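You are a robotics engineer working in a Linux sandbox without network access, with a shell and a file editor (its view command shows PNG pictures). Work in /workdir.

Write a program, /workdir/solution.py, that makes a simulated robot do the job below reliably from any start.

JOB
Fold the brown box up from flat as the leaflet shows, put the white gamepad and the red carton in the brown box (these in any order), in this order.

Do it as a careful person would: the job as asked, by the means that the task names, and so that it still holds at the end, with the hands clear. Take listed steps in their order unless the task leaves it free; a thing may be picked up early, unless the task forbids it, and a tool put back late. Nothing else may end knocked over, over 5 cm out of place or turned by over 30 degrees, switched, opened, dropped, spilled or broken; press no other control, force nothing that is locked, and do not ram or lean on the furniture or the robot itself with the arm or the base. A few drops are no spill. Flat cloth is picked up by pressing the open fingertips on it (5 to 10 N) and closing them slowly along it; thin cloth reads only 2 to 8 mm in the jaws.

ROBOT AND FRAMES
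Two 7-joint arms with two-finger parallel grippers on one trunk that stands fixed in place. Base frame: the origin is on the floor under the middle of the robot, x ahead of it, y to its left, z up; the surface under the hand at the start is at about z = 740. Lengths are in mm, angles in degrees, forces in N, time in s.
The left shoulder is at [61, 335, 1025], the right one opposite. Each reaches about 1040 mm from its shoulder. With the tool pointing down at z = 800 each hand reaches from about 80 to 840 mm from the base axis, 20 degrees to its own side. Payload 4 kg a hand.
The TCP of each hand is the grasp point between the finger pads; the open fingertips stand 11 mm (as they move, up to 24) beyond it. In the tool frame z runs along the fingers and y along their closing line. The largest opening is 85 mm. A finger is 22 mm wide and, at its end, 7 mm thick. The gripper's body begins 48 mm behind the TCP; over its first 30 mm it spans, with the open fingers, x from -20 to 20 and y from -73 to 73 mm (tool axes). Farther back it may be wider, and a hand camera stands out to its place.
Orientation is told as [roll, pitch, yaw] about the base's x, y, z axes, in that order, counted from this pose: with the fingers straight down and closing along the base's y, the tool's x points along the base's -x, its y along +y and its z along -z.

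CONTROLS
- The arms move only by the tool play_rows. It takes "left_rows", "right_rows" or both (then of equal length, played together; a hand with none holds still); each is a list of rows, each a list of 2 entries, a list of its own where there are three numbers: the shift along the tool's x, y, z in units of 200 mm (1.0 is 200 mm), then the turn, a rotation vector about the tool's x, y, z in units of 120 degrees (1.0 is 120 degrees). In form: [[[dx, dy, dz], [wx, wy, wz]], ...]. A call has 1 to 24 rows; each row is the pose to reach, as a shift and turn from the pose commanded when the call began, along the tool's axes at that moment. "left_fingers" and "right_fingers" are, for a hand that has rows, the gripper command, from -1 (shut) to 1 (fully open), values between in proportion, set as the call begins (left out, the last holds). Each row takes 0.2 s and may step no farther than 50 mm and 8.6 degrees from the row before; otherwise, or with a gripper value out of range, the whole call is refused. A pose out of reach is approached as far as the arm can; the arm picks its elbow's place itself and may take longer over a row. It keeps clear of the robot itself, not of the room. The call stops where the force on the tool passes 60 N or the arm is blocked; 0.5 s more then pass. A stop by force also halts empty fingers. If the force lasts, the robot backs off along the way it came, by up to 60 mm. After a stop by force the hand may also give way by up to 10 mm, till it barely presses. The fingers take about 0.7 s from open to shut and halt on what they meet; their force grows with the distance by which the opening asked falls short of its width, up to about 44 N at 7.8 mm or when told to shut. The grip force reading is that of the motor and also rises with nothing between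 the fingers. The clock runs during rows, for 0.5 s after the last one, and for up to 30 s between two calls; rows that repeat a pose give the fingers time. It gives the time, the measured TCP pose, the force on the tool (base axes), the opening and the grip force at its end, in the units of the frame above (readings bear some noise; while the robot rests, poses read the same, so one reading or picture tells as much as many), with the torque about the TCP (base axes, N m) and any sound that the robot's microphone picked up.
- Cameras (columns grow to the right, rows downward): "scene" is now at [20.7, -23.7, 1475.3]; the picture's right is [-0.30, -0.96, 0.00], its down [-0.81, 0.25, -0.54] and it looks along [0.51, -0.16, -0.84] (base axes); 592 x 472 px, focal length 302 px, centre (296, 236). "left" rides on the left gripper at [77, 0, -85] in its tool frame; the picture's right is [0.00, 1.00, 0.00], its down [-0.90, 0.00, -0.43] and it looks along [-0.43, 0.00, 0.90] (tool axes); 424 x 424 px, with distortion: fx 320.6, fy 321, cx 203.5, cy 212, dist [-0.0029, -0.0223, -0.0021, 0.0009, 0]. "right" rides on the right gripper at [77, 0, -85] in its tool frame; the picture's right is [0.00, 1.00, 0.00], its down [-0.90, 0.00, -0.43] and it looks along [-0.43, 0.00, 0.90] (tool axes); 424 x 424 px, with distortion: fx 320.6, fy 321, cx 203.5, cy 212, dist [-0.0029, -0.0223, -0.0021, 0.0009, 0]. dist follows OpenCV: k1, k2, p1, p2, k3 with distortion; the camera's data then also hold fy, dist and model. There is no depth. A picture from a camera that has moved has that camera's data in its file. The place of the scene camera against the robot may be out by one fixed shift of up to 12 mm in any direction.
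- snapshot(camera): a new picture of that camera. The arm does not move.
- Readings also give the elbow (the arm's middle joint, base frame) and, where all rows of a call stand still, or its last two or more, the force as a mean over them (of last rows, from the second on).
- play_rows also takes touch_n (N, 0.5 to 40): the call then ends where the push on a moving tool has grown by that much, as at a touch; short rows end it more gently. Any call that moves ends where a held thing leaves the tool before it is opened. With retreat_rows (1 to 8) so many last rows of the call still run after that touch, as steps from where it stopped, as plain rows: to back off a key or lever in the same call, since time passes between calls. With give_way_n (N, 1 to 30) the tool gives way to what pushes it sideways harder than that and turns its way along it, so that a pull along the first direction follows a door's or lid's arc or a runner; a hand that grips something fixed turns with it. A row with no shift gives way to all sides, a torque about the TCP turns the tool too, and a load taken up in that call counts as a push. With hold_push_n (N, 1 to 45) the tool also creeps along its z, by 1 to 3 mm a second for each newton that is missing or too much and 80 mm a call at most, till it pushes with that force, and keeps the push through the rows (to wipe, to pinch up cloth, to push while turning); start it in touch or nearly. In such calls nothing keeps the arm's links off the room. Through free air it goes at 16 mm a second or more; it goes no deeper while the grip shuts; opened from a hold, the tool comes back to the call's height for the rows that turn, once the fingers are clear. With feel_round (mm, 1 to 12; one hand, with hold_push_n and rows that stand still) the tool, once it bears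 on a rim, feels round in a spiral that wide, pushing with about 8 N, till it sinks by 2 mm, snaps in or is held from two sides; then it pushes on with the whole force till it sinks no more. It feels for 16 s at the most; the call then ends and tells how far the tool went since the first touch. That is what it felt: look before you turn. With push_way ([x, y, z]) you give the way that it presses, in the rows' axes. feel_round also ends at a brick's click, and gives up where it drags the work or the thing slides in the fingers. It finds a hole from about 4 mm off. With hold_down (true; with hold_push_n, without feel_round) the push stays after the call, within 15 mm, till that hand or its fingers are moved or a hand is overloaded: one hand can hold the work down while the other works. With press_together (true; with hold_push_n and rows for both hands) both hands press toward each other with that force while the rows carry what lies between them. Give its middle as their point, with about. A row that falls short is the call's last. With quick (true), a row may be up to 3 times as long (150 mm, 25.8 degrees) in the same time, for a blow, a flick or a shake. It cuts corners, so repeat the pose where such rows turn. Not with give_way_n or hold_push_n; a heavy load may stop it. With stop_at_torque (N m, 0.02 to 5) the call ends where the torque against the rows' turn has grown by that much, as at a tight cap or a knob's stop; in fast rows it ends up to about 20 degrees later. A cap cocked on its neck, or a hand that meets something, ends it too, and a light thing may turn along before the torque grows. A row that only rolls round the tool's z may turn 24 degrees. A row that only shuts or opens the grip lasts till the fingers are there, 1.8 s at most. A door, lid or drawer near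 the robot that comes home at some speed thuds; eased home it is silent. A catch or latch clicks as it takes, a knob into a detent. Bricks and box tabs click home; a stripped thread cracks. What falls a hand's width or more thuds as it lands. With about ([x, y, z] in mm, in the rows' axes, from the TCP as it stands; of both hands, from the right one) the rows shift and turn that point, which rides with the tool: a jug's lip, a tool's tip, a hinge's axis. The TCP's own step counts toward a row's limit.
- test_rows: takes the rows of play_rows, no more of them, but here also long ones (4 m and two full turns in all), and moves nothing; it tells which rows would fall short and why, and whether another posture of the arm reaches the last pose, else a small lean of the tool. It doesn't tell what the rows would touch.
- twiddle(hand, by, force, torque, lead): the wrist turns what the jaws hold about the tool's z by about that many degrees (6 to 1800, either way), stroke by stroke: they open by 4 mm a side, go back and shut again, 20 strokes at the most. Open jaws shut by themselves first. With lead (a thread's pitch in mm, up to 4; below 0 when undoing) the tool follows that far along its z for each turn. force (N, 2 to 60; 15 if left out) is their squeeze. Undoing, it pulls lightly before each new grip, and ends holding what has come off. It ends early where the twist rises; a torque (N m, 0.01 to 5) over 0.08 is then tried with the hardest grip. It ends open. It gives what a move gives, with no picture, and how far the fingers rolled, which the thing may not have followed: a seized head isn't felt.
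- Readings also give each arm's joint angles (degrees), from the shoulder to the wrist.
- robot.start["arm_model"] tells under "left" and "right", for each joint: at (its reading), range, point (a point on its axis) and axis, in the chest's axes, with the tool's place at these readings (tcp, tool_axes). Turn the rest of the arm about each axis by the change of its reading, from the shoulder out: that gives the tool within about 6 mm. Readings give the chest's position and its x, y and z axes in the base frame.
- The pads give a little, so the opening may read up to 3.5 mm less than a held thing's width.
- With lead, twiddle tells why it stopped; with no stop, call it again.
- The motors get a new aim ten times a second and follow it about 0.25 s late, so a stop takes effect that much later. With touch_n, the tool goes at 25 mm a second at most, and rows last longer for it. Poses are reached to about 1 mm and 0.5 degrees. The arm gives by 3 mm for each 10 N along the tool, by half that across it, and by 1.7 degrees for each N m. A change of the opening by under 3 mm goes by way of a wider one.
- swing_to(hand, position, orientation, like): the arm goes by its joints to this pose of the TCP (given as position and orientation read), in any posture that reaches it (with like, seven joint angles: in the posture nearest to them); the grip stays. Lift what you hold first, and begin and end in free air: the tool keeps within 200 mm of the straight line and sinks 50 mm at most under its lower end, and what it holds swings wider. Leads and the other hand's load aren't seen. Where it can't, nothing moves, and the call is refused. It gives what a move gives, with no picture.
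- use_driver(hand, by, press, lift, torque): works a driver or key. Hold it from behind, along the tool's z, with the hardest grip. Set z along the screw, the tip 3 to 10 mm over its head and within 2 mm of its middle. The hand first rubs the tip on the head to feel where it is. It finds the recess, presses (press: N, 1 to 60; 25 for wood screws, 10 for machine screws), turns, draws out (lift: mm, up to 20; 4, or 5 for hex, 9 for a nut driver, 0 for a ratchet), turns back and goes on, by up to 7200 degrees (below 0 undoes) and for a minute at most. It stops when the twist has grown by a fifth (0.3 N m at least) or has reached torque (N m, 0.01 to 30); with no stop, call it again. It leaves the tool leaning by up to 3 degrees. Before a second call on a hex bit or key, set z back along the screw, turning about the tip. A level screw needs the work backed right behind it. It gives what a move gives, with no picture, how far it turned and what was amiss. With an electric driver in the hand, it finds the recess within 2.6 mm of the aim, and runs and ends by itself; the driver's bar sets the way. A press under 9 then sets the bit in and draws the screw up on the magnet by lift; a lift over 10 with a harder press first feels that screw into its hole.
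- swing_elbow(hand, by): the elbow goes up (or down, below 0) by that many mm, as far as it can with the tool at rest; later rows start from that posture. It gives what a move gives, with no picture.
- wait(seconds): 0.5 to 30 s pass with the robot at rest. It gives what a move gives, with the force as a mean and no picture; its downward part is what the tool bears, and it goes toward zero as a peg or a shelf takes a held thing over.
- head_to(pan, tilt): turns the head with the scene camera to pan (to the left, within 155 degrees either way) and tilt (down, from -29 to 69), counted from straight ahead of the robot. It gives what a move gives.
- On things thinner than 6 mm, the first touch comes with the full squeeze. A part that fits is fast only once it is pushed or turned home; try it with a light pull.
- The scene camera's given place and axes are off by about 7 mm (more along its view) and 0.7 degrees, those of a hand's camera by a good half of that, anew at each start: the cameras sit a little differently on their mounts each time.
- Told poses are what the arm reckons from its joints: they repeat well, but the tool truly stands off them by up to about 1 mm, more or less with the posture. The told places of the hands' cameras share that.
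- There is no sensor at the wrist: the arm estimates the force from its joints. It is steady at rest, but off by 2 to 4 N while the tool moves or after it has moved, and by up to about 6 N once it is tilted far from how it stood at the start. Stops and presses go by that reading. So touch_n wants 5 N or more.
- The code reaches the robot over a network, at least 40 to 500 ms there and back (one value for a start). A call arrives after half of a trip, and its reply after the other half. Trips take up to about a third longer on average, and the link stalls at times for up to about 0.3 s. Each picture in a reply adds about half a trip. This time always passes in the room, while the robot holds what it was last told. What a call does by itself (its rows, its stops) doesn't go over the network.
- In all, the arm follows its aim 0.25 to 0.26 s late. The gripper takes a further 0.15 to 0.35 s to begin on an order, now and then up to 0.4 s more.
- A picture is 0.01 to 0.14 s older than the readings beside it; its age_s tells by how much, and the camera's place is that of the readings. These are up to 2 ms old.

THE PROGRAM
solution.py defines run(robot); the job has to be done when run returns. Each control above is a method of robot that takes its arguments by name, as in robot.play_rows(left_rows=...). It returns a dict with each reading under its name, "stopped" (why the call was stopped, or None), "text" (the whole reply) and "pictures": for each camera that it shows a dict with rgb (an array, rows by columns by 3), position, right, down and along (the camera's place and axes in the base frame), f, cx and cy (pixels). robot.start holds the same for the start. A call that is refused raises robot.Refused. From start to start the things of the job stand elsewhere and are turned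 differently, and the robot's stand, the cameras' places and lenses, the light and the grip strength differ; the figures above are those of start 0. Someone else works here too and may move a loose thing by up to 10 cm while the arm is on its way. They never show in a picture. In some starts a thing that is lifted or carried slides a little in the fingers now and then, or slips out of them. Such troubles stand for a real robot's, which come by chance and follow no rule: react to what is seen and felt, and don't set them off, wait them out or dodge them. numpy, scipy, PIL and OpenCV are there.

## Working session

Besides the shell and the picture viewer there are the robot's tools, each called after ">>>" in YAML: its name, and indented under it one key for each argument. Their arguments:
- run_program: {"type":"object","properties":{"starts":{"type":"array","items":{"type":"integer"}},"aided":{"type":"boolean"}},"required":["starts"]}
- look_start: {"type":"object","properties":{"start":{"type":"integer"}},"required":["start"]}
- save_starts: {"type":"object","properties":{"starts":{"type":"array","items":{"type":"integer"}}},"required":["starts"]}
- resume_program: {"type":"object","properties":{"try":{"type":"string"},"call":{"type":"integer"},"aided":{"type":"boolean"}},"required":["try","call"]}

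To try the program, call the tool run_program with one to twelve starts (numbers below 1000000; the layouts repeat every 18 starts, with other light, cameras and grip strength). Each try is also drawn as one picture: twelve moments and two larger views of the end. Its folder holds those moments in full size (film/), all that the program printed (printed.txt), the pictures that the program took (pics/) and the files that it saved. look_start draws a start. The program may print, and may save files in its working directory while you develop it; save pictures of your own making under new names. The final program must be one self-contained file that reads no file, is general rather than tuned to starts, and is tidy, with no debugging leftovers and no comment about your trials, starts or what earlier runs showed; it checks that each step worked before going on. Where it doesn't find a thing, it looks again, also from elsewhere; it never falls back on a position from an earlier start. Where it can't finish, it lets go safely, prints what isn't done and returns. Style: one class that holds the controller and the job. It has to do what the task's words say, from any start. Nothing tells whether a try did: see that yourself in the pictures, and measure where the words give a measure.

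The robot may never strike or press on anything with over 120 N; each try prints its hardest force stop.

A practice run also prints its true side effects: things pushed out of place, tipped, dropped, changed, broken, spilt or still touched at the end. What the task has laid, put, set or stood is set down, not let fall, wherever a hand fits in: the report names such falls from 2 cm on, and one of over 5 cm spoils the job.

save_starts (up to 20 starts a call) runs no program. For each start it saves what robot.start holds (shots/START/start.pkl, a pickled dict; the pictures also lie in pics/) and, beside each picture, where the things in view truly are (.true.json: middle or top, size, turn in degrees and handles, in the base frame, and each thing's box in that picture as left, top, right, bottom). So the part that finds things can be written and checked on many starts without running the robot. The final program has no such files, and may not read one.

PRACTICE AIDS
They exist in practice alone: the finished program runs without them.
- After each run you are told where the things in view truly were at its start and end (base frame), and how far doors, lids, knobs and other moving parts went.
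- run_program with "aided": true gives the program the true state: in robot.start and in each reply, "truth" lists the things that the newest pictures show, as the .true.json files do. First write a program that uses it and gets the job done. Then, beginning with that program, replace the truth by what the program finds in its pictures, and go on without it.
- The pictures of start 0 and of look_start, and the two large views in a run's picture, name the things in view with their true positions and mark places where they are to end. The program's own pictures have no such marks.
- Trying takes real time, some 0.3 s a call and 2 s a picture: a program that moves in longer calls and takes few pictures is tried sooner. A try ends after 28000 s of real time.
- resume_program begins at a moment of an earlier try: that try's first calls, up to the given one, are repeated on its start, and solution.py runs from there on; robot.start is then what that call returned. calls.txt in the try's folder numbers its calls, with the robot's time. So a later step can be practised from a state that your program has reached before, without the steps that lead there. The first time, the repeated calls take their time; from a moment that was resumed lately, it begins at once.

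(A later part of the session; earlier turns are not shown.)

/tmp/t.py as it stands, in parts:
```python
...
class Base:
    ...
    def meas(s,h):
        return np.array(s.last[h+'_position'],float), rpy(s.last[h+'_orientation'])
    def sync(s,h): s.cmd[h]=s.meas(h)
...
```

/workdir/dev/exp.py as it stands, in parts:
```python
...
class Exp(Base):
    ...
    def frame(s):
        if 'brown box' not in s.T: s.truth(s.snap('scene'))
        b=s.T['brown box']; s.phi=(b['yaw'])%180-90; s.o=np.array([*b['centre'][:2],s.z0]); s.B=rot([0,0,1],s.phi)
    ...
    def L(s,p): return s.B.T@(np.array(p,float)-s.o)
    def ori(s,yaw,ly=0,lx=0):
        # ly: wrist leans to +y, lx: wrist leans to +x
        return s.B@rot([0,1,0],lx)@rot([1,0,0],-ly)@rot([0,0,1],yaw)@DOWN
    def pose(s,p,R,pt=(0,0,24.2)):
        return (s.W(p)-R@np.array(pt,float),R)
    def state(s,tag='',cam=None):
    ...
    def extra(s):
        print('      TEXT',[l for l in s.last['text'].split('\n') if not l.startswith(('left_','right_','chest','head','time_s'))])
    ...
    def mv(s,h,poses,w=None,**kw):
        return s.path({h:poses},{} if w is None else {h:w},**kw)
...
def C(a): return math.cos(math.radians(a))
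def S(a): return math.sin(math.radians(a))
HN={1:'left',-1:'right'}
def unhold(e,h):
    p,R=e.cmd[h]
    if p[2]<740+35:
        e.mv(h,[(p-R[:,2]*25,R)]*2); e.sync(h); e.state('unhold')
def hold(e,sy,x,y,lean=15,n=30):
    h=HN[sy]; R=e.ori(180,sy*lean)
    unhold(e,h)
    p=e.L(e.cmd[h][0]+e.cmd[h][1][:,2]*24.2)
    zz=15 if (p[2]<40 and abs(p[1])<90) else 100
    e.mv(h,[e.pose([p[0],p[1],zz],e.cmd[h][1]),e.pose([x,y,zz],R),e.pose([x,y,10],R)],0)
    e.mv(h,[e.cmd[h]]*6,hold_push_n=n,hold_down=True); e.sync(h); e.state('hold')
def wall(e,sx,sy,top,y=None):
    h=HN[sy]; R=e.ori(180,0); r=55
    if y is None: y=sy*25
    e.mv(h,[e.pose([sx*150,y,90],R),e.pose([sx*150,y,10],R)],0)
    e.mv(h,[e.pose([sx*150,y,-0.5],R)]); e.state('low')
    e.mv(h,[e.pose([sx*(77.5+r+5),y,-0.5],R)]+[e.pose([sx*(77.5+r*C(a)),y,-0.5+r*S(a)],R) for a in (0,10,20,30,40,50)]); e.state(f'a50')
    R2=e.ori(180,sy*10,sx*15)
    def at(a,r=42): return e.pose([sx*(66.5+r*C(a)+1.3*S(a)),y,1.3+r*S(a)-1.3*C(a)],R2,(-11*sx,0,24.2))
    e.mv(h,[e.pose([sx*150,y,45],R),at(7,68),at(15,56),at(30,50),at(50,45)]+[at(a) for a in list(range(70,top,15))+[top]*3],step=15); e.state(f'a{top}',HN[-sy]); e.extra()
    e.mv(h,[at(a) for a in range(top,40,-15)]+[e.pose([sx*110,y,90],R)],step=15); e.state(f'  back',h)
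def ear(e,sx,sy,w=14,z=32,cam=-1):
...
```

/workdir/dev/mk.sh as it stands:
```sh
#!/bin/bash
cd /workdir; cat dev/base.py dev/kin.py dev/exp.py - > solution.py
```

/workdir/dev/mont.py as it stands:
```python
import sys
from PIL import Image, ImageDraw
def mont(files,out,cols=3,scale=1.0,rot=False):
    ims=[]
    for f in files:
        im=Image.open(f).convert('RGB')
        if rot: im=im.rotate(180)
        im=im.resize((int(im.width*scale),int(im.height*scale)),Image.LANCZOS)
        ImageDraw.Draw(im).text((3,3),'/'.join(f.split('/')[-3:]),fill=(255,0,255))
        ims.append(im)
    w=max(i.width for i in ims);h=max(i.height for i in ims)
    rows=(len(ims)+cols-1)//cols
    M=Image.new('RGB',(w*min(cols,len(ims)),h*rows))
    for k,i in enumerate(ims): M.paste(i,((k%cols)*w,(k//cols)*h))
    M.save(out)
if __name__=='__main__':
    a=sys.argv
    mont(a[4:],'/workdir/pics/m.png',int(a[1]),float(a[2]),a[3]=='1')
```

>>> resume_program:
  try: "006_start2"
  call: 47
  aided: true

```text
start 2: the program ran to its end; ended at 165 s after 38 calls; force stops 0; side effects: return box is still touched; picture: runs/008_start2/film.png
truly, at the start (base frame, mm): brown box middle [434.0, -15.0, 741.0], turned -87.0 degrees; white gamepad middle [491.0, -409.0, 752.0], turned -12.0 degrees; brown box inside top [438.0, -14.0, 743.0], turned -87.0 degrees; red carton middle [642.0, -335.0, 755.0], turned -66.0 degrees; brown box right inner wall middle [445.0, -224.0, 741.0], turned to 0.0 degrees (shut 90.0, open 0.0); brown box back wall middle [532.0, -10.0, 741.0], turned to 0.0 degrees (shut 90.0, open 0.0); brown box left outer wall middle [427.0, 125.0, 741.0], turned to 0.0 degrees (shut 90.0, open 0.0); brown box left back ear middle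 [524.0, 125.0, 741.0], turned to 0.0 degrees (shut 90.0, open 0.0); brown box right wall top middle [443.0, -189.0, 741.0], turned to 0.0 degrees (shut 90.0, open 0.0); brown box left wall top middle [425.0, 160.0, 741.0], turned to 0.0 degrees (shut 90.0, open 0.0); brown box front wall middle [336.0, -20.0, 741.0], turned to 0.0 degrees (shut 90.0, open 0.0); brown box left front ear middle [331.0, 115.0, 741.0], turned to 0.0 degrees (shut 90.0, open 0.0); brown box left inner wall middle [424.0, 194.0, 741.0], turned to 0.0 degrees (shut 90.0, open 0.0); brown box right outer wall middle [441.0, -154.0, 741.0], turned to 0.0 degrees (shut 90.0, open 0.0); brown box right front ear middle [344.0, -154.0, 741.0], turned to 0.0 degrees (shut 90.0, open 0.0); brown box right back ear middle [538.0, -144.0, 741.0], turned to 0.0 degrees (shut 90.0, open 0.0)
truly, at the end (base frame, mm): brown box middle [431.0, -22.0, 741.0], turned -92.0 degrees; white gamepad middle [491.0, -409.0, 752.0], turned -12.0 degrees; brown box inside top [435.0, -22.0, 743.0], turned -92.0 degrees; red carton middle [642.0, -335.0, 755.0], turned -66.0 degrees; brown box left outer wall middle [436.0, 118.0, 742.0], turned to 0.5 degrees (shut 90.0, open 0.0); brown box back wall middle [496.0, -24.0, 773.0], turned to 92.2 degrees (shut 90.0, open 0.0); brown box right back ear middle [493.0, -159.0, 772.0], turned to -3.5 degrees (shut 90.0, open 0.0); brown box left back ear middle [519.0, 104.0, 772.0], turned to -38.7 degrees (shut 90.0, open 0.0); brown box left wall top middle [437.0, 153.0, 742.0], turned to -0.0 degrees (shut 90.0, open 0.0); brown box front wall middle [333.0, -18.0, 742.0], turned to 0.1 degrees (shut 90.0, open 0.0); brown box left front ear middle [339.0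, 116.0, 742.0], turned to 1.1 degrees (shut 90.0, open 0.0); brown box right outer wall middle [426.0, -162.0, 742.0], turned to 0.2 degrees (shut 90.0, open 0.0); brown box left inner wall middle [438.0, 187.0, 742.0], turned to -0.0 degrees (shut 90.0, open 0.0); brown box right wall top middle [425.0, -196.0, 742.0], turned to 0.9 degrees (shut 90.0, open 0.0); brown box right inner wall middle [424.0, -231.0, 743.0], turned to 1.1 degrees (shut 90.0, open 0.0); brown box right front ear middle [330.0, -153.0, 742.0], turned to 0.0 degrees (shut 90.0, open 0.0)
truly, parts that move: brown box right inner wall turns from 90 (shut) to 0 (open) degrees: 0 at the start, 0 to 1.2 on the way, 1.1 at the end; brown box back wall turns from 90 (shut) to 0 (open) degrees: 0 at the start, 0 to 129.3 on the way, 92.2 at the end; brown box left outer wall turns from 90 (shut) to 0 (open) degrees: 0 at the start, 0 to 0.5 on the way, 0.5 at the end; brown box left back ear turns from 90 (shut) to 0 (open) degrees: 0 at the start, -39 to 0 on the way, -38.7 at the end; brown box right wall top turns from 90 (shut) to 0 (open) degrees: 0 at the start, 0 to 0.9 on the way, 0.9 at the end; brown box left wall top turns from 90 (shut) to 0 (open) degrees: 0 at the start, 0 to 0 on the way, -0 at the end; brown box front wall turns from 90 (shut) to 0 (open) degrees: 0 at the start, 0 to 0.1 on the way, 0.1 at the end; brown box left front ear turns from 90 (shut) to 0 (open) degrees: 0 at the start, 0 to 1.1 on the way, 1.1 at the end
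err0.0 F[-0.3  0.4 -0.2] w0.0 r tip[-110.1 -149.7  100.1] err0.4 F[-0.5  0.2  0.5] w0.0
[hold] t=130.2 F=92 LearF=-39 RearF=-39 | box [ 1.9 -3.1  1. ] 0.0 0   l tip[ 1.9 50.4  2.5] err0.0 F[-5.5 10.2 28.5] w0.0 r tip[-110.3 -149.7  100.2] err0.4 F[-0.2 -0.5 -0.7] w0.0
[swept] t=137.4 F=92 LearF=-39 RearF=-39 | box [ 1.9 -3.1  1. ] 0.0 0   l tip[ 2.1 49.9  2.5] err0.5 F[-4.1  9.1 28. ] w0.0 r tip[-78.  -71.6  31.9] err0.6 F[-1.2 -1.2 -1.6] w85.2
      TEXT ["right joints allow a turn about the tool's z of: [310.0, -180.0]"]
[w50] t=139.6 F=92 LearF=-39 RearF=-39 | box [ 1.9 -3.1  1. ] 0.0 0   l tip[ 2.1 49.8  2.4] err0.6 F[-4.2  9.  28.1] w0.0 r tip[-61.1 -70.6  32.3] err0.8 F[-2.8  0.6 -1.9] w50.3
[w28] t=141.9 F=92 LearF=-39 RearF=-39 | box [ 1.9 -3.1  1. ] 0.0 0   l tip[ 2.1 49.7  2.4] err0.7 F[-3.9  8.6 28. ] w0.0 r tip[-54.1 -69.8  32.5] err0.6 F[-1.9  0.9 -0.3] w28.4
[w14] t=144.2 F=92 LearF=-39 RearF=-39 | box [ 1.9 -3.1  1. ] 0.0 0   l tip[ 2.2 49.6  2.4] err0.9 F[-3.8  8.6 27.8] w0.0 r tip[-61.3 -70.1  32.3] err0.4 F[ 1.6 -1.  -1.1] w14.5
[off] t=147.0 F=92 LearF=-39 RearF=-39 | box [ 1.9 -3.1  1. ] 0.0 0   l tip[ 2.2 49.5  2.4] err1.0 F[-2.9  8.3 27.8] w0.0 r tip[-70.1 -70.   90.4] err0.4 F[-1.   0.5 -0.5] w60.0
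[swept] t=153.8 F=128 LearF=-39 LearN=1 R2=1 R3=1 RearF=-4 | box [-4.  -0.9  1. ] -4.0 0   l tip[ 0.5 50.5  2.5] err1.3 F[-5.9 10.5 27.3] w0.0 r tip[ 79.1 -72.5  32.8] err1.1 F[-1.1 -0.6 -0.1] w85.2
      TEXT ["right joints allow a turn about the tool's z of: [300.0, -150.0]"]
[w50] t=156.1 F=129 LearF=-39 LearN=1 R2=1 R3=1 RearF=-4 | box [-4.  -0.9  1. ] -4.0 0   l tip[ 0.7 50.2  2.4] err1.1 F[-5.5  9.4 26.7] w0.0 r tip[ 61.9 -69.5  32.5] err0.8 F[ 1.9 -0.1 -0.1] w50.3
[w28] t=158.3 F=128 LearF=-39 LearN=1 R2=1 R3=1 RearF=-4 | box [-4.  -0.9  1. ] -4.0 0   l tip[ 0.8 50.   2.4] err1.1 F[-5.7  8.6 29.2] w0.0 r tip[ 55.2 -70.3  32.5] err0.9 F[1.1 0.8 0.4] w28.4
[w14] t=160.6 F=114 LearF=-39 LearN=1 R2=1 R3=1 RearF=-4 | box [-4.  -0.9  1. ] -4.0 0   l tip[ 1.  49.6  2.5] err1.1 F[-5.5  8.6 29.2] w0.0 r tip[ 61.1 -69.9  32.2] err0.5 F[-0.5  1.  -0.8] w14.5
[off] t=163.6 F=92 LearF=-39 LearN=1 R2=1 R3=1 RearF=-4 | box [-4.1 -1.9  1. ] -4.0 0   l tip[ 1.1 49.4  2.5] err1.2 F[-5.7  8.6 29.2] w0.0 r tip[ 70.8 -69.9  89.9] err0.8 F[-1.3 -0.6 -0.9] w60.9
[end] t=163.6 F=92 LearF=-39 LearN=1 R2=1 R3=1 RearF=-4 | box [-4.1 -1.9  1. ] -4.0 0   l tip[ 1.1 49.4  2.5] err1.2 F[-5.7  8.6 29.2] w0.0 r tip[ 70.8 -69.9  89.9] err0.8 F[-1.3 -0.6 -0.9] w60.9
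```

```bash
cd /workdir; head -8 runs/008_start2/printed.txt; sed -n 47,58p runs/008_start2/calls.txt | tr '\n' ';'
```

```text
[unhold] t=101.1 F=92 LearF=-39 RearF=-39 | box [-1.  1.  1.] 0.0 0   l tip[-37.1  39.8   9.5] err0.0 F[-1.1  0.5 -1.6] w0.0 r tip[-148.9 -150.8   99.8] err1.3 F[ 0.5 -1.  -0.3] w0.0
[hold] t=105.1 F=92 LearF=-39 RearF=-39 | box [ 1. -0.  1.] 0.0 0   l tip[36.7 40.1  2.2] err0.0 F[-4.5  9.5 27.6] w0.0 r tip[-149.3 -150.6  100. ] err0.9 F[-1.5 -0.4 -1.3] w0.0
[low] t=109.4 F=92 LearF=-39 RearF=-39 | box [ 1. -1.  1.] 0.0 0   l tip[36.9 39.9  2.2] err0.3 F[-4.5  9.3 27.5] w0.0 r tip[-149.4  -25.7    0.1] err1.1 F[-0.6  1.9 -0.6] w0.0
[a50] t=112.6 F=92 LearF=-39 RearF=-39 | box [ 1. -1.  1.] 0.0 0   l tip[37.1 39.6  2.2] err0.6 F[-5.1  9.9 28.9] w0.0 r tip[-112.9  -25.3   42.2] err0.7 F[-0.8 -1.  -0.2] w0.0
[a150] t=117.7 F=92 LearF=-39 RearF=-39 | box [ 1. -1.  1.] 0.0 0   l tip[37.5 39.4  2.3] err1.0 F[-5.   9.2 28.7] w0.0 r tip[-41.3 -24.9  20.9] err0.4 F[-0.7  1.  -0.2] w0.0
      TEXT ["right joints allow a turn about the tool's z of: [220.0, -300.0]"]
[  back] t=122.3 F=92 LearF=-39 RearF=-39 | box [ 1. -1.  1.] 0.0 0   l tip[37.6 39.2  2.3] err1.2 F[-4.6  8.8 29. ] w0.0 r tip[-110.   -24.6   90.7] err0.8 F[-0.8 -0.1 -0.7] w0.0
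[unhold] t=126.1 F=92 LearF=-39 RearF=-39 | box [ 1. -1.  1.] 0.0 0   l tip[35.1 44.4 11.5] err0.0 F[-0.3  0.4 -0.2] w0.0 r tip[-110.1 -149.7  100.1] err0.4 F[-0.5  0.2  0.5] w0.0
47 95.6 s snapshot;48 99.7 s play_rows;49 101.1 s play_rows;50 102.9 s play_rows;51 105.1 s play_rows;52 108.1 s play_rows;53 109.4 s play_rows;54 112.6 s play_rows;55 117.7 s play_rows;56 118.3 s snapshot;57 122.3 s play_rows;58 122.8 s snapshot;
```

```bash
cd /workdir; dev/mk.sh <<'E'
def run(robot):
    e=Exp(robot); h='right'; sx=-1; y=-25
    R=e.ori(180,0); e.state('0','right')
    for r in (66,62,60,58,56,54):
        e.mv(h,[e.pose([sx*(77.5+r),y,0],R)]); e.state(f'r{r}')
    e.state('','right')
    for a in (10,20):
        e.mv(h,[e.pose([sx*(77.5+r*C(a)),y,r*S(a)],R)]); e.state(f'a{a}')
    print(e.last['right_joint angles'])
E
```

```text
(no output)
```

>>> resume_program:
  try: "008_start2"
  call: 53
  aided: true

```text
start 2: the program ran to its end; ended at 122 s after 10 calls; force stops 0; side effects: return box is still touched; picture: runs/009_start2/film.png
truly, at the start (base frame, mm): brown box middle [434.0, -15.0, 741.0], turned -87.0 degrees; white gamepad middle [491.0, -409.0, 752.0], turned -12.0 degrees; brown box inside top [438.0, -14.0, 743.0], turned -87.0 degrees; red carton middle [642.0, -335.0, 755.0], turned -66.0 degrees; brown box right inner wall middle [445.0, -224.0, 741.0], turned to 0.0 degrees (shut 90.0, open 0.0); brown box back wall middle [532.0, -10.0, 741.0], turned to 0.0 degrees (shut 90.0, open 0.0); brown box left outer wall middle [427.0, 125.0, 741.0], turned to 0.0 degrees (shut 90.0, open 0.0); brown box left back ear middle [524.0, 125.0, 741.0], turned to 0.0 degrees (shut 90.0, open 0.0); brown box right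 wall top middle [443.0, -189.0, 741.0], turned to 0.0 degrees (shut 90.0, open 0.0); brown box left wall top middle [425.0, 160.0, 741.0], turned to 0.0 degrees (shut 90.0, open 0.0); brown box front wall middle [336.0, -20.0, 741.0], turned to 0.0 degrees (shut 90.0, open 0.0); brown box left front ear middle [331.0, 115.0, 741.0], turned to 0.0 degrees (shut 90.0, open 0.0); brown box left inner wall middle [424.0, 194.0, 741.0], turned to 0.0 degrees (shut 90.0, open 0.0); brown box right outer wall middle [441.0, -154.0, 741.0], turned to 0.0 degrees (shut 90.0, open 0.0); brown box right front ear middle [344.0, -154.0, 741.0], turned to 0.0 degrees (shut 90.0, open 0.0); brown box right back ear middle [538.0, -144.0, 741.0], turned to 0.0 degrees (shut 90.0, open 0.0)
truly, at the end (base frame, mm): brown box middle [439.0, -22.0, 741.0], turned -87.0 degrees; white gamepad middle [491.0, -409.0, 752.0], turned -12.0 degrees; brown box inside top [443.0, -22.0, 743.0], turned -87.0 degrees; red carton middle [642.0, -335.0, 755.0], turned -66.0 degrees; brown box front wall middle [340.0, -26.0, 742.0], turned to 0.5 degrees (shut 90.0, open 0.0); brown box left back ear middle [517.0, 110.0, 772.0], turned to -39.0 degrees (shut 90.0, open 0.0); brown box left outer wall middle [432.0, 118.0, 741.0], turned to 0.0 degrees (shut 90.0, open 0.0); brown box right front ear middle [348.0, -161.0, 742.0], turned to 0.0 degrees (shut 90.0, open 0.0); brown box left wall top middle [430.0, 153.0, 742.0], turned to -0.0 degrees (shut 90.0, open 0.0); brown box left front ear middle [336.0, 108.0, 742.0], turned to 0.0 degrees (shut 90.0, open 0.0); brown box left inner wall middle [429.0, 187.0, 742.0], turned to -0.0 degrees (shut 90.0, open 0.0); brown box right outer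 wall middle [445.0, -162.0, 742.0], turned to 0.8 degrees (shut 90.0, open 0.0); brown box right wall top middle [447.0, -196.0, 742.0], turned to -0.0 degrees (shut 90.0, open 0.0); brown box right inner wall middle [448.0, -231.0, 743.0], turned to -0.0 degrees (shut 90.0, open 0.0); red tube cap middle [405.0, 291.0, 750.0], turned 90.0 degrees; swab tube middle [405.0, 354.0, 780.0], turned -90.0 degrees
truly, parts that move: brown box right inner wall turns from 90 (shut) to 0 (open) degrees: 0 at the start, 0 to 0 on the way, -0 at the end; brown box back wall turns from 90 (shut) to 0 (open) degrees: 0 at the start, 0 to 92.1 on the way, 91.8 at the end; brown box left outer wall turns from 90 (shut) to 0 (open) degrees: 0 at the start, 0 to 0.1 on the way, 0 at the end; brown box left back ear turns from 90 (shut) to 0 (open) degrees: 0 at the start, -39 to 0 on the way, -39 at the end; brown box right wall top turns from 90 (shut) to 0 (open) degrees: 0 at the start, 0 to 0 on the way, -0 at the end; brown box left wall top turns from 90 (shut) to 0 (open) degrees: 0 at the start, 0 to 0 on the way, -0 at the end; brown box front wall turns from 90 (shut) to 0 (open) degrees: 0 at the start, 0 to 0.5 on the way, 0.5 at the end; brown box left front ear turns from 90 (shut) to 0 (open) degrees: 0 at the start, 0 to 0 on the way, 0 at the end
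[0] t=109.4 F=92 RearF=-39 | box [0. 0. 1.] 0.0 0   l tip[36.3 41.1  2.3] err0.0 F[-4.5  9.3 27.5] w0.0 r tip[-150.3  -24.5    0.2] err0.0 F[-0.6  1.9 -0.6] w0.0
[r66] t=111.4 F=92 RearF=-39 | box [0. 0. 1.] 0.0 0   l tip[36.4 40.9  2.3] err0.2 F[-4.1  8.8 26.8] w0.0 r tip[-148.1  -25.    -0.5] err4.4 F[-8.5  3.3  0.6] w0.0
[r62] t=112.7 F=92 RearF=-39 | box [0. 0. 1.] 0.0 0   l tip[36.4 40.9  2.3] err0.2 F[-4.7  9.8 28. ] w0.0 r tip[-148.   -25.1   -0.5] err8.2 F[-13.8   1.6   1.6] w0.0
[r60] t=113.8 F=92 RearF=-39 | box [0. 0. 1.] 0.0 0   l tip[36.5 40.8  2.3] err0.4 F[-4.9 10.  28.5] w0.0 r tip[-148.   -25.1   -0.4] err10.1 F[-16.9   2.6   2.9] w0.0
[r58] t=114.9 F=92 RearF=-39 | box [0. 0. 1.] 0.0 0   l tip[36.5 40.7  2.3] err0.4 F[-4.9  9.7 28.4] w0.0 r tip[-148.1  -25.1   -0.4] err12.0 F[-19.9   2.9   3.7] w0.0
[r56] t=116.1 F=92 RearF=-39 | box [0. 0. 1.] 0.0 0   l tip[36.5 40.7  2.3] err0.4 F[-5.1  9.3 28.3] w0.0 r tip[-148.1  -25.2   -0.4] err13.9 F[-22.8   2.4   4.6] w0.0
[r54] t=117.5 F=92 RearF=-39 | box [0. 0. 1.] 0.0 0   l tip[36.6 40.6  2.3] err0.6 F[-4.4  9.4 28.1] w0.0 r tip[-148.   -25.3   -0.2] err15.7 F[-25.8   4.2   4.7] w0.0
[] t=117.5 F=92 RearF=-39 | box [0. 0. 1.] 0.0 0   l tip[36.6 40.6  2.3] err0.6 F[-4.4  9.4 28.1] w0.0 r tip[-148.   -25.3   -0.2] err15.7 F[-25.8   4.2   4.7] w0.0
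[a10] t=120.1 F=92 R1=1 RearF=-39 | box [ 3.  -1.1  1. ] 1.0 0   l tip[38.1 39.7  2.1] err2.2 F[-3.5  8.6 27.2] w0.0 r tip[-131.   -24.7    9. ] err0.6 F[-0.1  0.7  0.1] w0.0
[a20] t=121.3 F=92 R1=1 RearF=-39 | box [ 3.  -1.1  1. ] 1.0 0   l tip[38.1 39.7  2.1] err2.2 F[-3.5  8.5 27.2] w0.0 r tip[-129.1  -24.3   17.6] err1.5 F[-0.4  0.3 -0.9] w0.0
[46.1, 34.3, -3.1, 119.6, 4.2, 26.4, -50.3]
```

```bash
cd /workdir; python3 - <<'E'
s=open('dev/exp.py').read()
a=s.index('def wall(');b=s.index("    R2=e.ori(180,sy*10,sx*15)")
s=s[:a]+'''def tip(e,h): return e.L(e.meas(h)[0]+e.meas(h)[1][:,2]*24.2)
def wall(e,sx,sy,top,y=None):
    h=HN[sy]; R=e.ori(180,0); r=55
    if y is None: y=sy*25
    e.mv(h,[e.pose([sx*125,y,90],R),e.pose([sx*125,y,8],R)],0)
    e.mv(h,[e.pose([sx*125,y,-4],R)],touch_n=5,step=3); z=tip(e,h)[2]-1.7; e.state('touch')
    e.mv(h,[e.pose([sx*125,y,7],R),e.pose([sx*144,y,7],R),e.pose([sx*144,y,z],R),e.pose([sx*144,y,z],R)],step=10); e.state('low')
    e.mv(h,[e.pose([sx*(77.5+r+5),y,z],R)]+[e.pose([sx*(77.5+r*C(a)),y,z+r*S(a)],R) for a in (0,10,20,30,40,50)]); e.state(f'a50')
'''+s[b:]
s=s.replace("; e.extra()","").replace("; e.state('unhold')","")
open('dev/exp.py','w').write(s)
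E
dev/mk.sh <<'E'
def run(robot):
    e=Exp(robot)
    R=e.ori(180,0)
    wall(e,-1,-1,150)
    e.mv('right',[e.pose([-110,-150,100],R)])
    hold(e,1,42,55,20); e.frame()
    ear(e,1,-1)
    hold(e,1,-44,55,20); e.frame()
    ear(e,-1,-1)
    e.state('end','scene')
E
```

```text
(no output)
```

>>> resume_program:
  try: "008_start2"
  call: 51
  aided: true

```text
start 2: the program ran to its end; ended at 174 s after 38 calls; force stops 0; side effects: return box is still touched; picture: runs/010_start2/film.png
truly, at the start (base frame, mm): brown box middle [434.0, -15.0, 741.0], turned -87.0 degrees; white gamepad middle [491.0, -409.0, 752.0], turned -12.0 degrees; brown box inside top [438.0, -14.0, 743.0], turned -87.0 degrees; red carton middle [642.0, -335.0, 755.0], turned -66.0 degrees; brown box right inner wall middle [445.0, -224.0, 741.0], turned to 0.0 degrees (shut 90.0, open 0.0); brown box back wall middle [532.0, -10.0, 741.0], turned to 0.0 degrees (shut 90.0, open 0.0); brown box left outer wall middle [427.0, 125.0, 741.0], turned to 0.0 degrees (shut 90.0, open 0.0); brown box left back ear middle [524.0, 125.0, 741.0], turned to 0.0 degrees (shut 90.0, open 0.0); brown box right wall top middle [443.0, -189.0, 741.0], turned to 0.0 degrees (shut 90.0, open 0.0); brown box left wall top middle [425.0, 160.0, 741.0], turned to 0.0 degrees (shut 90.0, open 0.0); brown box front wall middle [336.0, -20.0, 741.0], turned to 0.0 degrees (shut 90.0, open 0.0); brown box left front ear middle [331.0, 115.0, 741.0], turned to 0.0 degrees (shut 90.0, open 0.0); brown box left inner wall middle [424.0, 194.0, 741.0], turned to 0.0 degrees (shut 90.0, open 0.0); brown box right outer wall middle [441.0, -154.0, 741.0], turned to 0.0 degrees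 (shut 90.0, open 0.0); brown box right front ear middle [344.0, -154.0, 741.0], turned to 0.0 degrees (shut 90.0, open 0.0); brown box right back ear middle [538.0, -144.0, 741.0], turned to 0.0 degrees (shut 90.0, open 0.0)
truly, at the end (base frame, mm): brown box middle [440.0, -27.0, 741.0], turned -87.0 degrees; white gamepad middle [491.0, -409.0, 752.0], turned -12.0 degrees; brown box inside top [444.0, -27.0, 743.0], turned -87.0 degrees; red carton middle [642.0, -335.0, 755.0], turned -66.0 degrees; brown box front wall middle [342.0, -32.0, 742.0], turned to 0.1 degrees (shut 90.0, open 0.0); brown box left outer wall middle [434.0, 113.0, 742.0], turned to 0.0 degrees (shut 90.0, open 0.0); brown box left front ear middle [338.0, 103.0, 742.0], turned to 0.1 degrees (shut 90.0, open 0.0); brown box left wall top middle [433.0, 147.0, 742.0], turned to -0.0 degrees (shut 90.0, open 0.0); brown box right front ear middle [350.0, -166.0, 742.0], turned to 0.0 degrees (shut 90.0, open 0.0); brown box back wall middle [511.0, -24.0, 773.0], turned to 82.5 degrees (shut 90.0, open 0.0); brown box right back ear middle [486.0, -127.0, 775.0], turned to 95.9 degrees (shut 90.0, open 0.0); brown box right outer wall middle [446.0, -167.0, 742.0], turned to 0.0 degrees (shut 90.0, open 0.0); brown box left back ear middle [524.0, 105.0, 769.0], turned to -38.8 degrees (shut 90.0, open 0.0); brown box left inner wall middle [431.0, 182.0, 742.0], turned to -0.0 degrees (shut 90.0, open 0.0); brown box right wall top middle [448.0, -202.0, 742.0], turned to 0.2 degrees (shut 90.0, open 0.0); brown box right inner wall middle [450.0, -236.0, 742.0], turned to -0.0 degrees (shut 90.0, open 0.0)
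truly, parts that move: brown box right inner wall turns from 90 (shut) to 0 (open) degrees: 0 at the start, 0 to 0 on the way, -0 at the end; brown box back wall turns from 90 (shut) to 0 (open) degrees: 0 at the start, 0 to 92.1 on the way, 82.5 at the end; brown box left outer wall turns from 90 (shut) to 0 (open) degrees: 0 at the start, 0 to 0.1 on the way, 0 at the end; brown box left back ear turns from 90 (shut) to 0 (open) degrees: 0 at the start, -39 to 0 on the way, -38.8 at the end; brown box right wall top turns from 90 (shut) to 0 (open) degrees: 0 at the start, 0 to 0.2 on the way, 0.2 at the end; brown box left wall top turns from 90 (shut) to 0 (open) degrees: 0 at the start, 0 to 0 on the way, -0 at the end; brown box front wall turns from 90 (shut) to 0 (open) degrees: 0 at the start, 0 to 0.1 on the way, 0.1 at the end; brown box left front ear turns from 90 (shut) to 0 (open) degrees: 0 at the start, 0 to 0.1 on the way, 0.1 at the end
w0.0 r tip[-109.3  -25.    89.8] err0.7 F[-0.1 -0.9 -0.5] w0.0
[hold] t=131.0 F=92 LearF=-39 RearF=-39 | box [ 3.9 -4.1  1. ] 1.0 0   l tip[44.  50.5  2.3] err0.0 F[-4.1  9.6 27.8] w0.0 r tip[-109.4 -150.2   99.5] err0.8 F[-1.  -0.5 -0.9] w0.0
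[swept] t=139.1 F=86 LearF=-39 RearF=146 | box [-0.1 -1.   1. ] -1.0 0   l tip[41.5 52.6  2.5] err1.3 F[-3.5  8.8 28.8] w0.0 r tip[ 79.7 -72.3  31.9] err1.3 F[-2.  -0.8 -0.4] w85.2
[w50] t=141.3 F=85 LearF=-39 RearF=147 | box [-0.1 -1.   1. ] -1.0 0   l tip[41.6 52.5  2.5] err1.4 F[-3.2  8.  28.4] w0.0 r tip[ 62.5 -70.2  31.8] err1.2 F[-0.6 -0.2 -1.1] w50.3
[w28] t=144.8 F=87 LearF=-39 RearF=152 | box [-0.1 -1.   1. ] -1.0 0   l tip[41.7 52.3  2.5] err1.6 F[-3.1  8.  28. ] w0.0 r tip[ 55.6 -70.3  31.9] err1.2 F[-0.7  0.2 -0.2] w28.4
[w14] t=147.8 F=88 LearF=-39 RearF=167 | box [-0.1 -1.   1. ] -1.0 0 | STOP stopped in row 3 (right hand): the held thing left the tool; the commanded pose is now the  l tip[41.8 52.1  2.5] err1.8 F[-2.4  7.5 27.9] w0.0 r tip[ 62.  -69.7  31.9] err0.0 F[-1.9  0.6 -0.6] w13.9
[off] t=150.5 F=82 LearF=-39 RearF=96 | box [-0.1 -1.   1. ] -1.0 0   l tip[41.6 51.9  2.4] err2.0 F[-1.8  7.4 27.5] w0.0 r tip[ 70.  -69.9  89.5] err0.5 F[-0.3  1.4 -2. ] w60.0
[hold] t=156.9 F=82 LearF=-39 RearF=96 | box [-0.1 -2.   1. ] 0.0 0   l tip[-42.2  50.3   2.5] err0.0 F[-2.6  9.1 28.6] w0.0 r tip[ 69.8 -69.8  89.8] err0.3 F[-2.3  0.8 -0.8] w60.0
[swept] t=162.8 F=82 LearF=-39 RearF=96 | box [-0.1 -1.   1. ] 0.0 0   l tip[-42.2  51.6   2.4] err0.7 F[-2.9  9.3 28.5] w0.0 r tip[-79.2 -72.2  31.7] err0.7 F[-0.  -0.4  0.1] w85.2
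[w50] t=165.1 F=82 LearF=-39 RearF=96 | box [-0.1 -1.   1. ] 0.0 0   l tip[-42.1  51.5   2.4] err0.8 F[-2.8  9.  28.8] w0.0 r tip[-62.  -70.3  31.7] err0.6 F[-1.2  0.8 -1.7] w50.0
[w28] t=167.4 F=82 LearF=-39 RearF=96 | box [-0.1 -1.   1. ] 0.0 0   l tip[-42.1  51.3   2.4] err1.0 F[-2.8  8.6 28.5] w0.0 r tip[-55.  -69.6  31.5] err0.9 F[-1.7  1.2 -1.9] w28.1
[w14] t=169.8 F=82 LearF=-39 RearF=96 | box [-0.1 -1.   1. ] 0.0 0   l tip[-42.   51.2   2.4] err1.1 F[-2.7  8.2 28.7] w0.0 r tip[-62.  -69.9  31.4] err0.8 F[ 0.5 -0.   0.1] w13.9
[off] t=172.6 F=82 LearF=-39 RearF=96 | box [-0.1 -1.   1. ] 0.0 0   l tip[-41.8  51.1   2.4] err1.2 F[-3.   7.8 28.3] w0.0 r tip[-70.3 -69.5  90. ] err0.7 F[-2.2  0.3 -1.8] w60.4
[end] t=172.6 F=82 LearF=-39 RearF=96 | box [-0.1 -1.   1. ] 0.0 0   l tip[-41.8  51.1   2.4] err1.2 F[-3.   7.8 28.3] w0.0 r tip[-70.3 -69.5  90. ] err0.7 F[-2.2  0.3 -1.8] w60.4
```

```bash
cd /workdir; head -5 runs/010_start2/printed.txt; sed -n 51,58p runs/010_start2/calls.txt | tr '\n' ';'; python3 dev/mont.py 3 1.3 0 $(ls runs/009_start2/pics/*_right.png | tail -n 2) $(ls runs/010_start2/pics/*_scene.png | tail -n 1)
```

```text
[touch] t=109.3 F=92 LearF=-39 RearF=-39 | box [0. 0. 1.] 0.0 0 | STOP stopped in row 4 (right hand): the force on the tool changed by as much as was asked; the   l tip[36.3 40.1  2.3] err0.3 F[-4.3  9.5 27.5] w0.0 r tip[-126.   -24.9    2.8] err0.0 F[-0.1  0.4  0.2] w0.0
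[low] t=111.4 F=92 LearF=-39 RearF=-39 | box [-0. -1.  1.] 0.0 0   l tip[36.3 39.9  2.3] err0.5 F[-4.2  9.3 27.1] w0.0 r tip[-143.7  -25.     0.4] err0.8 F[0.1 0.1 0. ] w0.0
[a50] t=113.8 F=92 LearF=-39 RearF=-39 | box [ 2.9 -2.1  1. ] 1.0 0   l tip[38.9 38.3  2.1] err3.3 F[-2.9  8.5 29. ] w0.0 r tip[-112.6  -25.1   42.9] err0.5 F[-0.6  1.  -0.4] w0.0
[a150] t=118.9 F=92 LearF=-39 RearF=-39 | box [ 2.9 -2.1  1. ] 1.0 0   l tip[39.  38.1  2.1] err3.5 F[-2.1  8.1 28.6] w0.0 r tip[-41.3 -24.4  20.2] err0.7 F[-1.8  0.1  1. ] w0.0
[  back] t=123.3 F=92 LearF=-39 RearF=-39 | box [ 2.9 -3.1  1. ] 1.0 0   l tip[39.  38.   2.1] err3.6 F[-2.   7.7 29. ] w0.0 r tip[-109.3  -25.    89.8] err0.7 F[-0.1 -0.9 -0.5] w0.0
51 105.1 s play_rows;52 107.5 s play_rows;53 109.3 s play_rows;54 111.4 s play_rows;55 113.8 s play_rows;56 118.9 s play_rows;57 119.4 s snapshot;58 123.3 s play_rows;
```

View /workdir/pics/m.png

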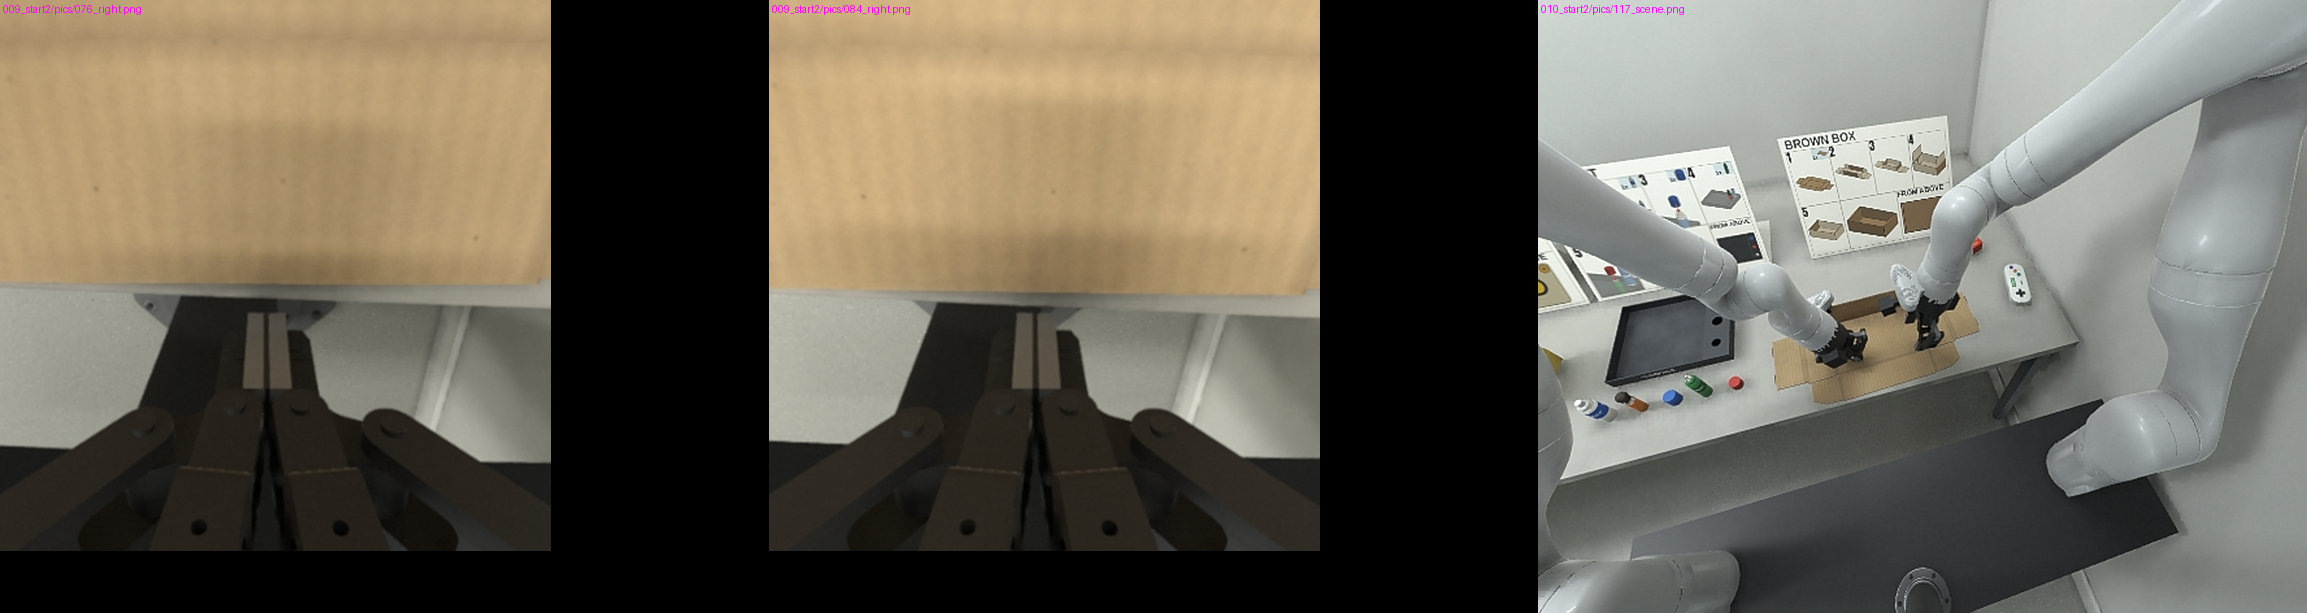

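```bash
cd /workdir; python3 - <<'E'
s=open('dev/exp.py').read()
s=s.replace("""    e.mv(h,[e.cmd[h]]*6,hold_push_n=n,hold_down=True); e.sync(h); e.state('hold')""",
"""    F=np.array([0,0,-n]); d=R@((R.T@F)/np.array([1.6,1.6,3.5]))
    p,_=e.pose([x,y,2.4+7*S(lean)],R)
    e.mv(h,[(p,R),(p+d,R),(p+d,R)],step=5); e.state('hold')""").replace("n=30","n=38").replace("(p-R[:,2]*25,R)]*2","(p+np.array([0,0,28]),R)]*2")
open('dev/exp.py','w').write(s)
E
dev/mk.sh <<'E'
def run(robot):
    e=Exp(robot); h='right'; sx=-1; y=-25
    hold(e,1,35,45); e.frame()
    R=e.ori(180,0); z=0.8
    for r in (64,62,60,58,56,54):
        e.mv(h,[e.pose([sx*(77.5+r),y,z],R)]); e.state(f'r{r}')
    for a in (3,10,20):
        e.mv(h,[e.pose([sx*(77.5+r*C(a)),y,z+r*S(a)],R)]); e.state(f'a{a}')
E
```

```text
(no output)
```

>>> resume_program:
  try: "010_start2"
  call: 54
  aided: true

```text
start 2: the program ran to its end; ended at 128 s after 12 calls; force stops 0; side effects: return box is still touched; picture: runs/011_start2/film.png
truly, at the start (base frame, mm): brown box middle [434.0, -15.0, 741.0], turned -87.0 degrees; white gamepad middle [491.0, -409.0, 752.0], turned -12.0 degrees; brown box inside top [438.0, -14.0, 743.0], turned -87.0 degrees; red carton middle [642.0, -335.0, 755.0], turned -66.0 degrees; brown box right inner wall middle [445.0, -224.0, 741.0], turned to 0.0 degrees (shut 90.0, open 0.0); brown box back wall middle [532.0, -10.0, 741.0], turned to 0.0 degrees (shut 90.0, open 0.0); brown box left outer wall middle [427.0, 125.0, 741.0], turned to 0.0 degrees (shut 90.0, open 0.0); brown box left back ear middle [524.0, 125.0, 741.0], turned to 0.0 degrees (shut 90.0, open 0.0); brown box right wall top middle [443.0, -189.0, 741.0], turned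 to 0.0 degrees (shut 90.0, open 0.0); brown box left wall top middle [425.0, 160.0, 741.0], turned to 0.0 degrees (shut 90.0, open 0.0); brown box front wall middle [336.0, -20.0, 741.0], turned to 0.0 degrees (shut 90.0, open 0.0); brown box left front ear middle [331.0, 115.0, 741.0], turned to 0.0 degrees (shut 90.0, open 0.0); brown box left inner wall middle [424.0, 194.0, 741.0], turned to 0.0 degrees (shut 90.0, open 0.0); brown box right outer wall middle [441.0, -154.0, 741.0], turned to 0.0 degrees (shut 90.0, open 0.0); brown box right front ear middle [344.0, -154.0, 741.0], turned to 0.0 degrees (shut 90.0, open 0.0); brown box right back ear middle [538.0, -144.0, 741.0], turned to 0.0 degrees (shut 90.0, open 0.0)
truly, at the end (base frame, mm): brown box middle [442.0, -20.0, 741.0], turned -86.0 degrees; white gamepad middle [491.0, -409.0, 752.0], turned -12.0 degrees; brown box inside top [446.0, -20.0, 743.0], turned -86.0 degrees; red carton middle [642.0, -335.0, 755.0], turned -66.0 degrees; brown box front wall middle [344.0, -26.0, 741.0], turned to -0.0 degrees (shut 90.0, open 0.0); brown box left back ear middle [518.0, 113.0, 772.0], turned to -39.0 degrees (shut 90.0, open 0.0); brown box left outer wall middle [433.0, 120.0, 742.0], turned to 0.0 degrees (shut 90.0, open 0.0); brown box right front ear middle [354.0, -161.0, 742.0], turned to 0.0 degrees (shut 90.0, open 0.0); brown box left wall top middle [431.0, 154.0, 742.0], turned to -0.0 degrees (shut 90.0, open 0.0); brown box left front ear middle [337.0, 108.0, 742.0], turned to 0.1 degrees (shut 90.0, open 0.0); brown box left inner wall middle [428.0, 189.0, 742.0], turned to -0.0 degrees (shut 90.0, open 0.0); brown box right outer wall middle [451.0, -160.0, 742.0], turned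 to 0.1 degrees (shut 90.0, open 0.0); brown box right wall top middle [453.0, -195.0, 742.0], turned to -0.0 degrees (shut 90.0, open 0.0); brown box right inner wall middle [455.0, -229.0, 742.0], turned to -0.0 degrees (shut 90.0, open 0.0); red tube cap middle [405.0, 291.0, 750.0], turned 90.0 degrees; swab tube middle [405.0, 354.0, 780.0], turned -90.0 degrees
truly, parts that move: brown box right inner wall turns from 90 (shut) to 0 (open) degrees: 0 at the start, 0 to 0 on the way, -0 at the end; brown box back wall turns from 90 (shut) to 0 (open) degrees: 0 at the start, 0 to 92.1 on the way, 91.8 at the end; brown box left outer wall turns from 90 (shut) to 0 (open) degrees: 0 at the start, 0 to 0.1 on the way, 0 at the end; brown box left back ear turns from 90 (shut) to 0 (open) degrees: 0 at the start, -39 to 0 on the way, -39 at the end; brown box right wall top turns from 90 (shut) to 0 (open) degrees: 0 at the start, 0 to 0 on the way, -0 at the end; brown box left wall top turns from 90 (shut) to 0 (open) degrees: 0 at the start, 0 to 0 on the way, -0 at the end; brown box front wall turns from 90 (shut) to 0 (open) degrees: 0 at the start, 0 to 6.6 on the way, -0 at the end; brown box left front ear turns from 90 (shut) to 0 (open) degrees: 0 at the start, 0 to 0.1 on the way, 0.1 at the end
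[hold] t=116.7 F=92 LearF=-39 RearF=-39 | box [0. 0. 1.] 0.0 0   l tip[35.9 44.8  2.7] err10.7 F[-5.  -3.  18.9] w0.0 r tip[-143.2  -24.     0.8] err0.3 F[ 1.1 -0.8 -0.1] w0.0
[r64] t=118.0 F=92 LearF=-39 RearF=-39 | box [0. 0. 1.] 0.0 0   l tip[36.  44.8  2.6] err10.6 F[-4.8 -2.7 19. ] w0.0 r tip[-141.5  -24.7    0.8] err0.1 F[-0.5 -0.2 -0.6] w0.0
[r62] t=119.3 F=92 LearF=-39 RearF=-39 | box [0. 0. 1.] 0.0 0   l tip[36.  44.8  2.7] err10.7 F[-4.8 -2.3 18.9] w0.0 r tip[-140.3  -24.9    0.9] err0.7 F[-1.6 -0.1 -0.2] w0.0
[r60] t=120.4 F=92 LearF=-39 RearF=-39 | box [ 1. -0.  1.] 0.0 0   l tip[36.6 44.9  2.4] err10.4 F[-3.6 -2.3 18.3] w0.0 r tip[-139.3  -25.3    1.1] err1.7 F[-4.1  0.4  0.8] w0.0
[r58] t=121.6 F=92 LearF=-39 RearF=-39 | box [ 2.  -0.1  1. ] 1.0 0   l tip[37.6 45.5  2.6] err10.6 F[-1.9 -2.2 17.3] w0.0 r tip[-137.8  -26.1    1.3] err2.5 F[-6.8 -0.6  3.3] w0.0
[r56] t=122.8 F=92 LearF=-39 RearF=-39 | box [4.  0.9 1. ] 1.0 0   l tip[38.9 46.2  2.5] err10.7 F[ 0.1 -1.2 16.8] w0.0 r tip[-135.6  -26.2    0.8] err2.2 F[-7.  -2.3  1.7] w0.0
[r54] t=124.0 F=92 LearF=-39 RearF=-39 | box [5.  0.8 1. ] 1.0 0   l tip[39.1 46.3  2.5] err10.8 F[ 0.3 -0.8 17. ] w0.0 r tip[-135.1  -26.3    0.8] err3.6 F[-8.3 -1.7  2. ] w0.0
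[a3] t=125.2 F=92 LearF=-39 N=2 RearF=-39 | box [5.  0.8 1. ] 1.0 0   l tip[39.6 46.4  2.4] err10.9 F[ 0.8 -0.6 16.6] w0.0 r tip[-134.6  -26.9    2.3] err3.6 F[-7.6 -2.  -0.9] w0.0
[a10] t=126.4 F=92 LearF=-39 N=7 RearF=-39 | box [5.  0.8 1. ] 1.0 0   l tip[39.7 46.4  2.4] err10.9 F[ 1.  -0.4 16.6] w0.0 r tip[-134.   -26.7    8.1] err4.0 F[-6.  -1.6 -4. ] w0.0
[a20] t=127.8 F=92 LearF=-39 RearF=-39 | box [6.  0.8 1. ] 2.0 0   l tip[39.9 46.4  2.4] err11.0 F[ 1.2 -1.  16.2] w0.0 r tip[-128.5  -25.    19.1] err0.2 F[ 0.1  0.1 -1.7] w0.0
```

```bash
cd /workdir; python3 - <<'E'
s=open('dev/exp.py').read()
a=s.index("    F=np.array([0,0,-n])"); b=s.index("def tip(")
s=s[:a]+"""    e.mv(h,[e.cmd[h]]*7,hold_push_n=n,hold_down=True,push_way=(R.T@np.array([0,0,-1.])).tolist()); e.sync(h); e.state('hold')
"""+s[b:]
s=s.replace("n=38","n=42").replace("0,0,28","0,0,36")
s=s.replace("[e.pose([sx*(77.5+r+5),y,z],R)]+[e.pose([sx*(77.5+r*C(a)),y,z+r*S(a)],R) for a in (0,10,","[e.pose([sx*(77.5+r+5),y,z],R)]+[e.pose([sx*(77.5+r*C(a)),y,z+r*S(a)],R) for a in (0,0,0,10,").replace("r=55","r=53")
open('dev/exp.py','w').write(s)
E
dev/mk.sh <<'E'
def run(robot):
    e=Exp(robot)
    R=e.ori(180,0)
    hold(e,1,35,45); e.frame()
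    wall(e,-1,-1,150)
    if e.T['brown box front wall']['now']<50: return
    e.mv('right',[e.pose([-110,-150,100],R)])
    hold(e,1,42,55,20); e.frame()
    ear(e,1,-1)
    hold(e,1,-44,55,20); e.frame()
    ear(e,-1,-1)
    e.state('end','scene')
E
```

```text
(no output)
```

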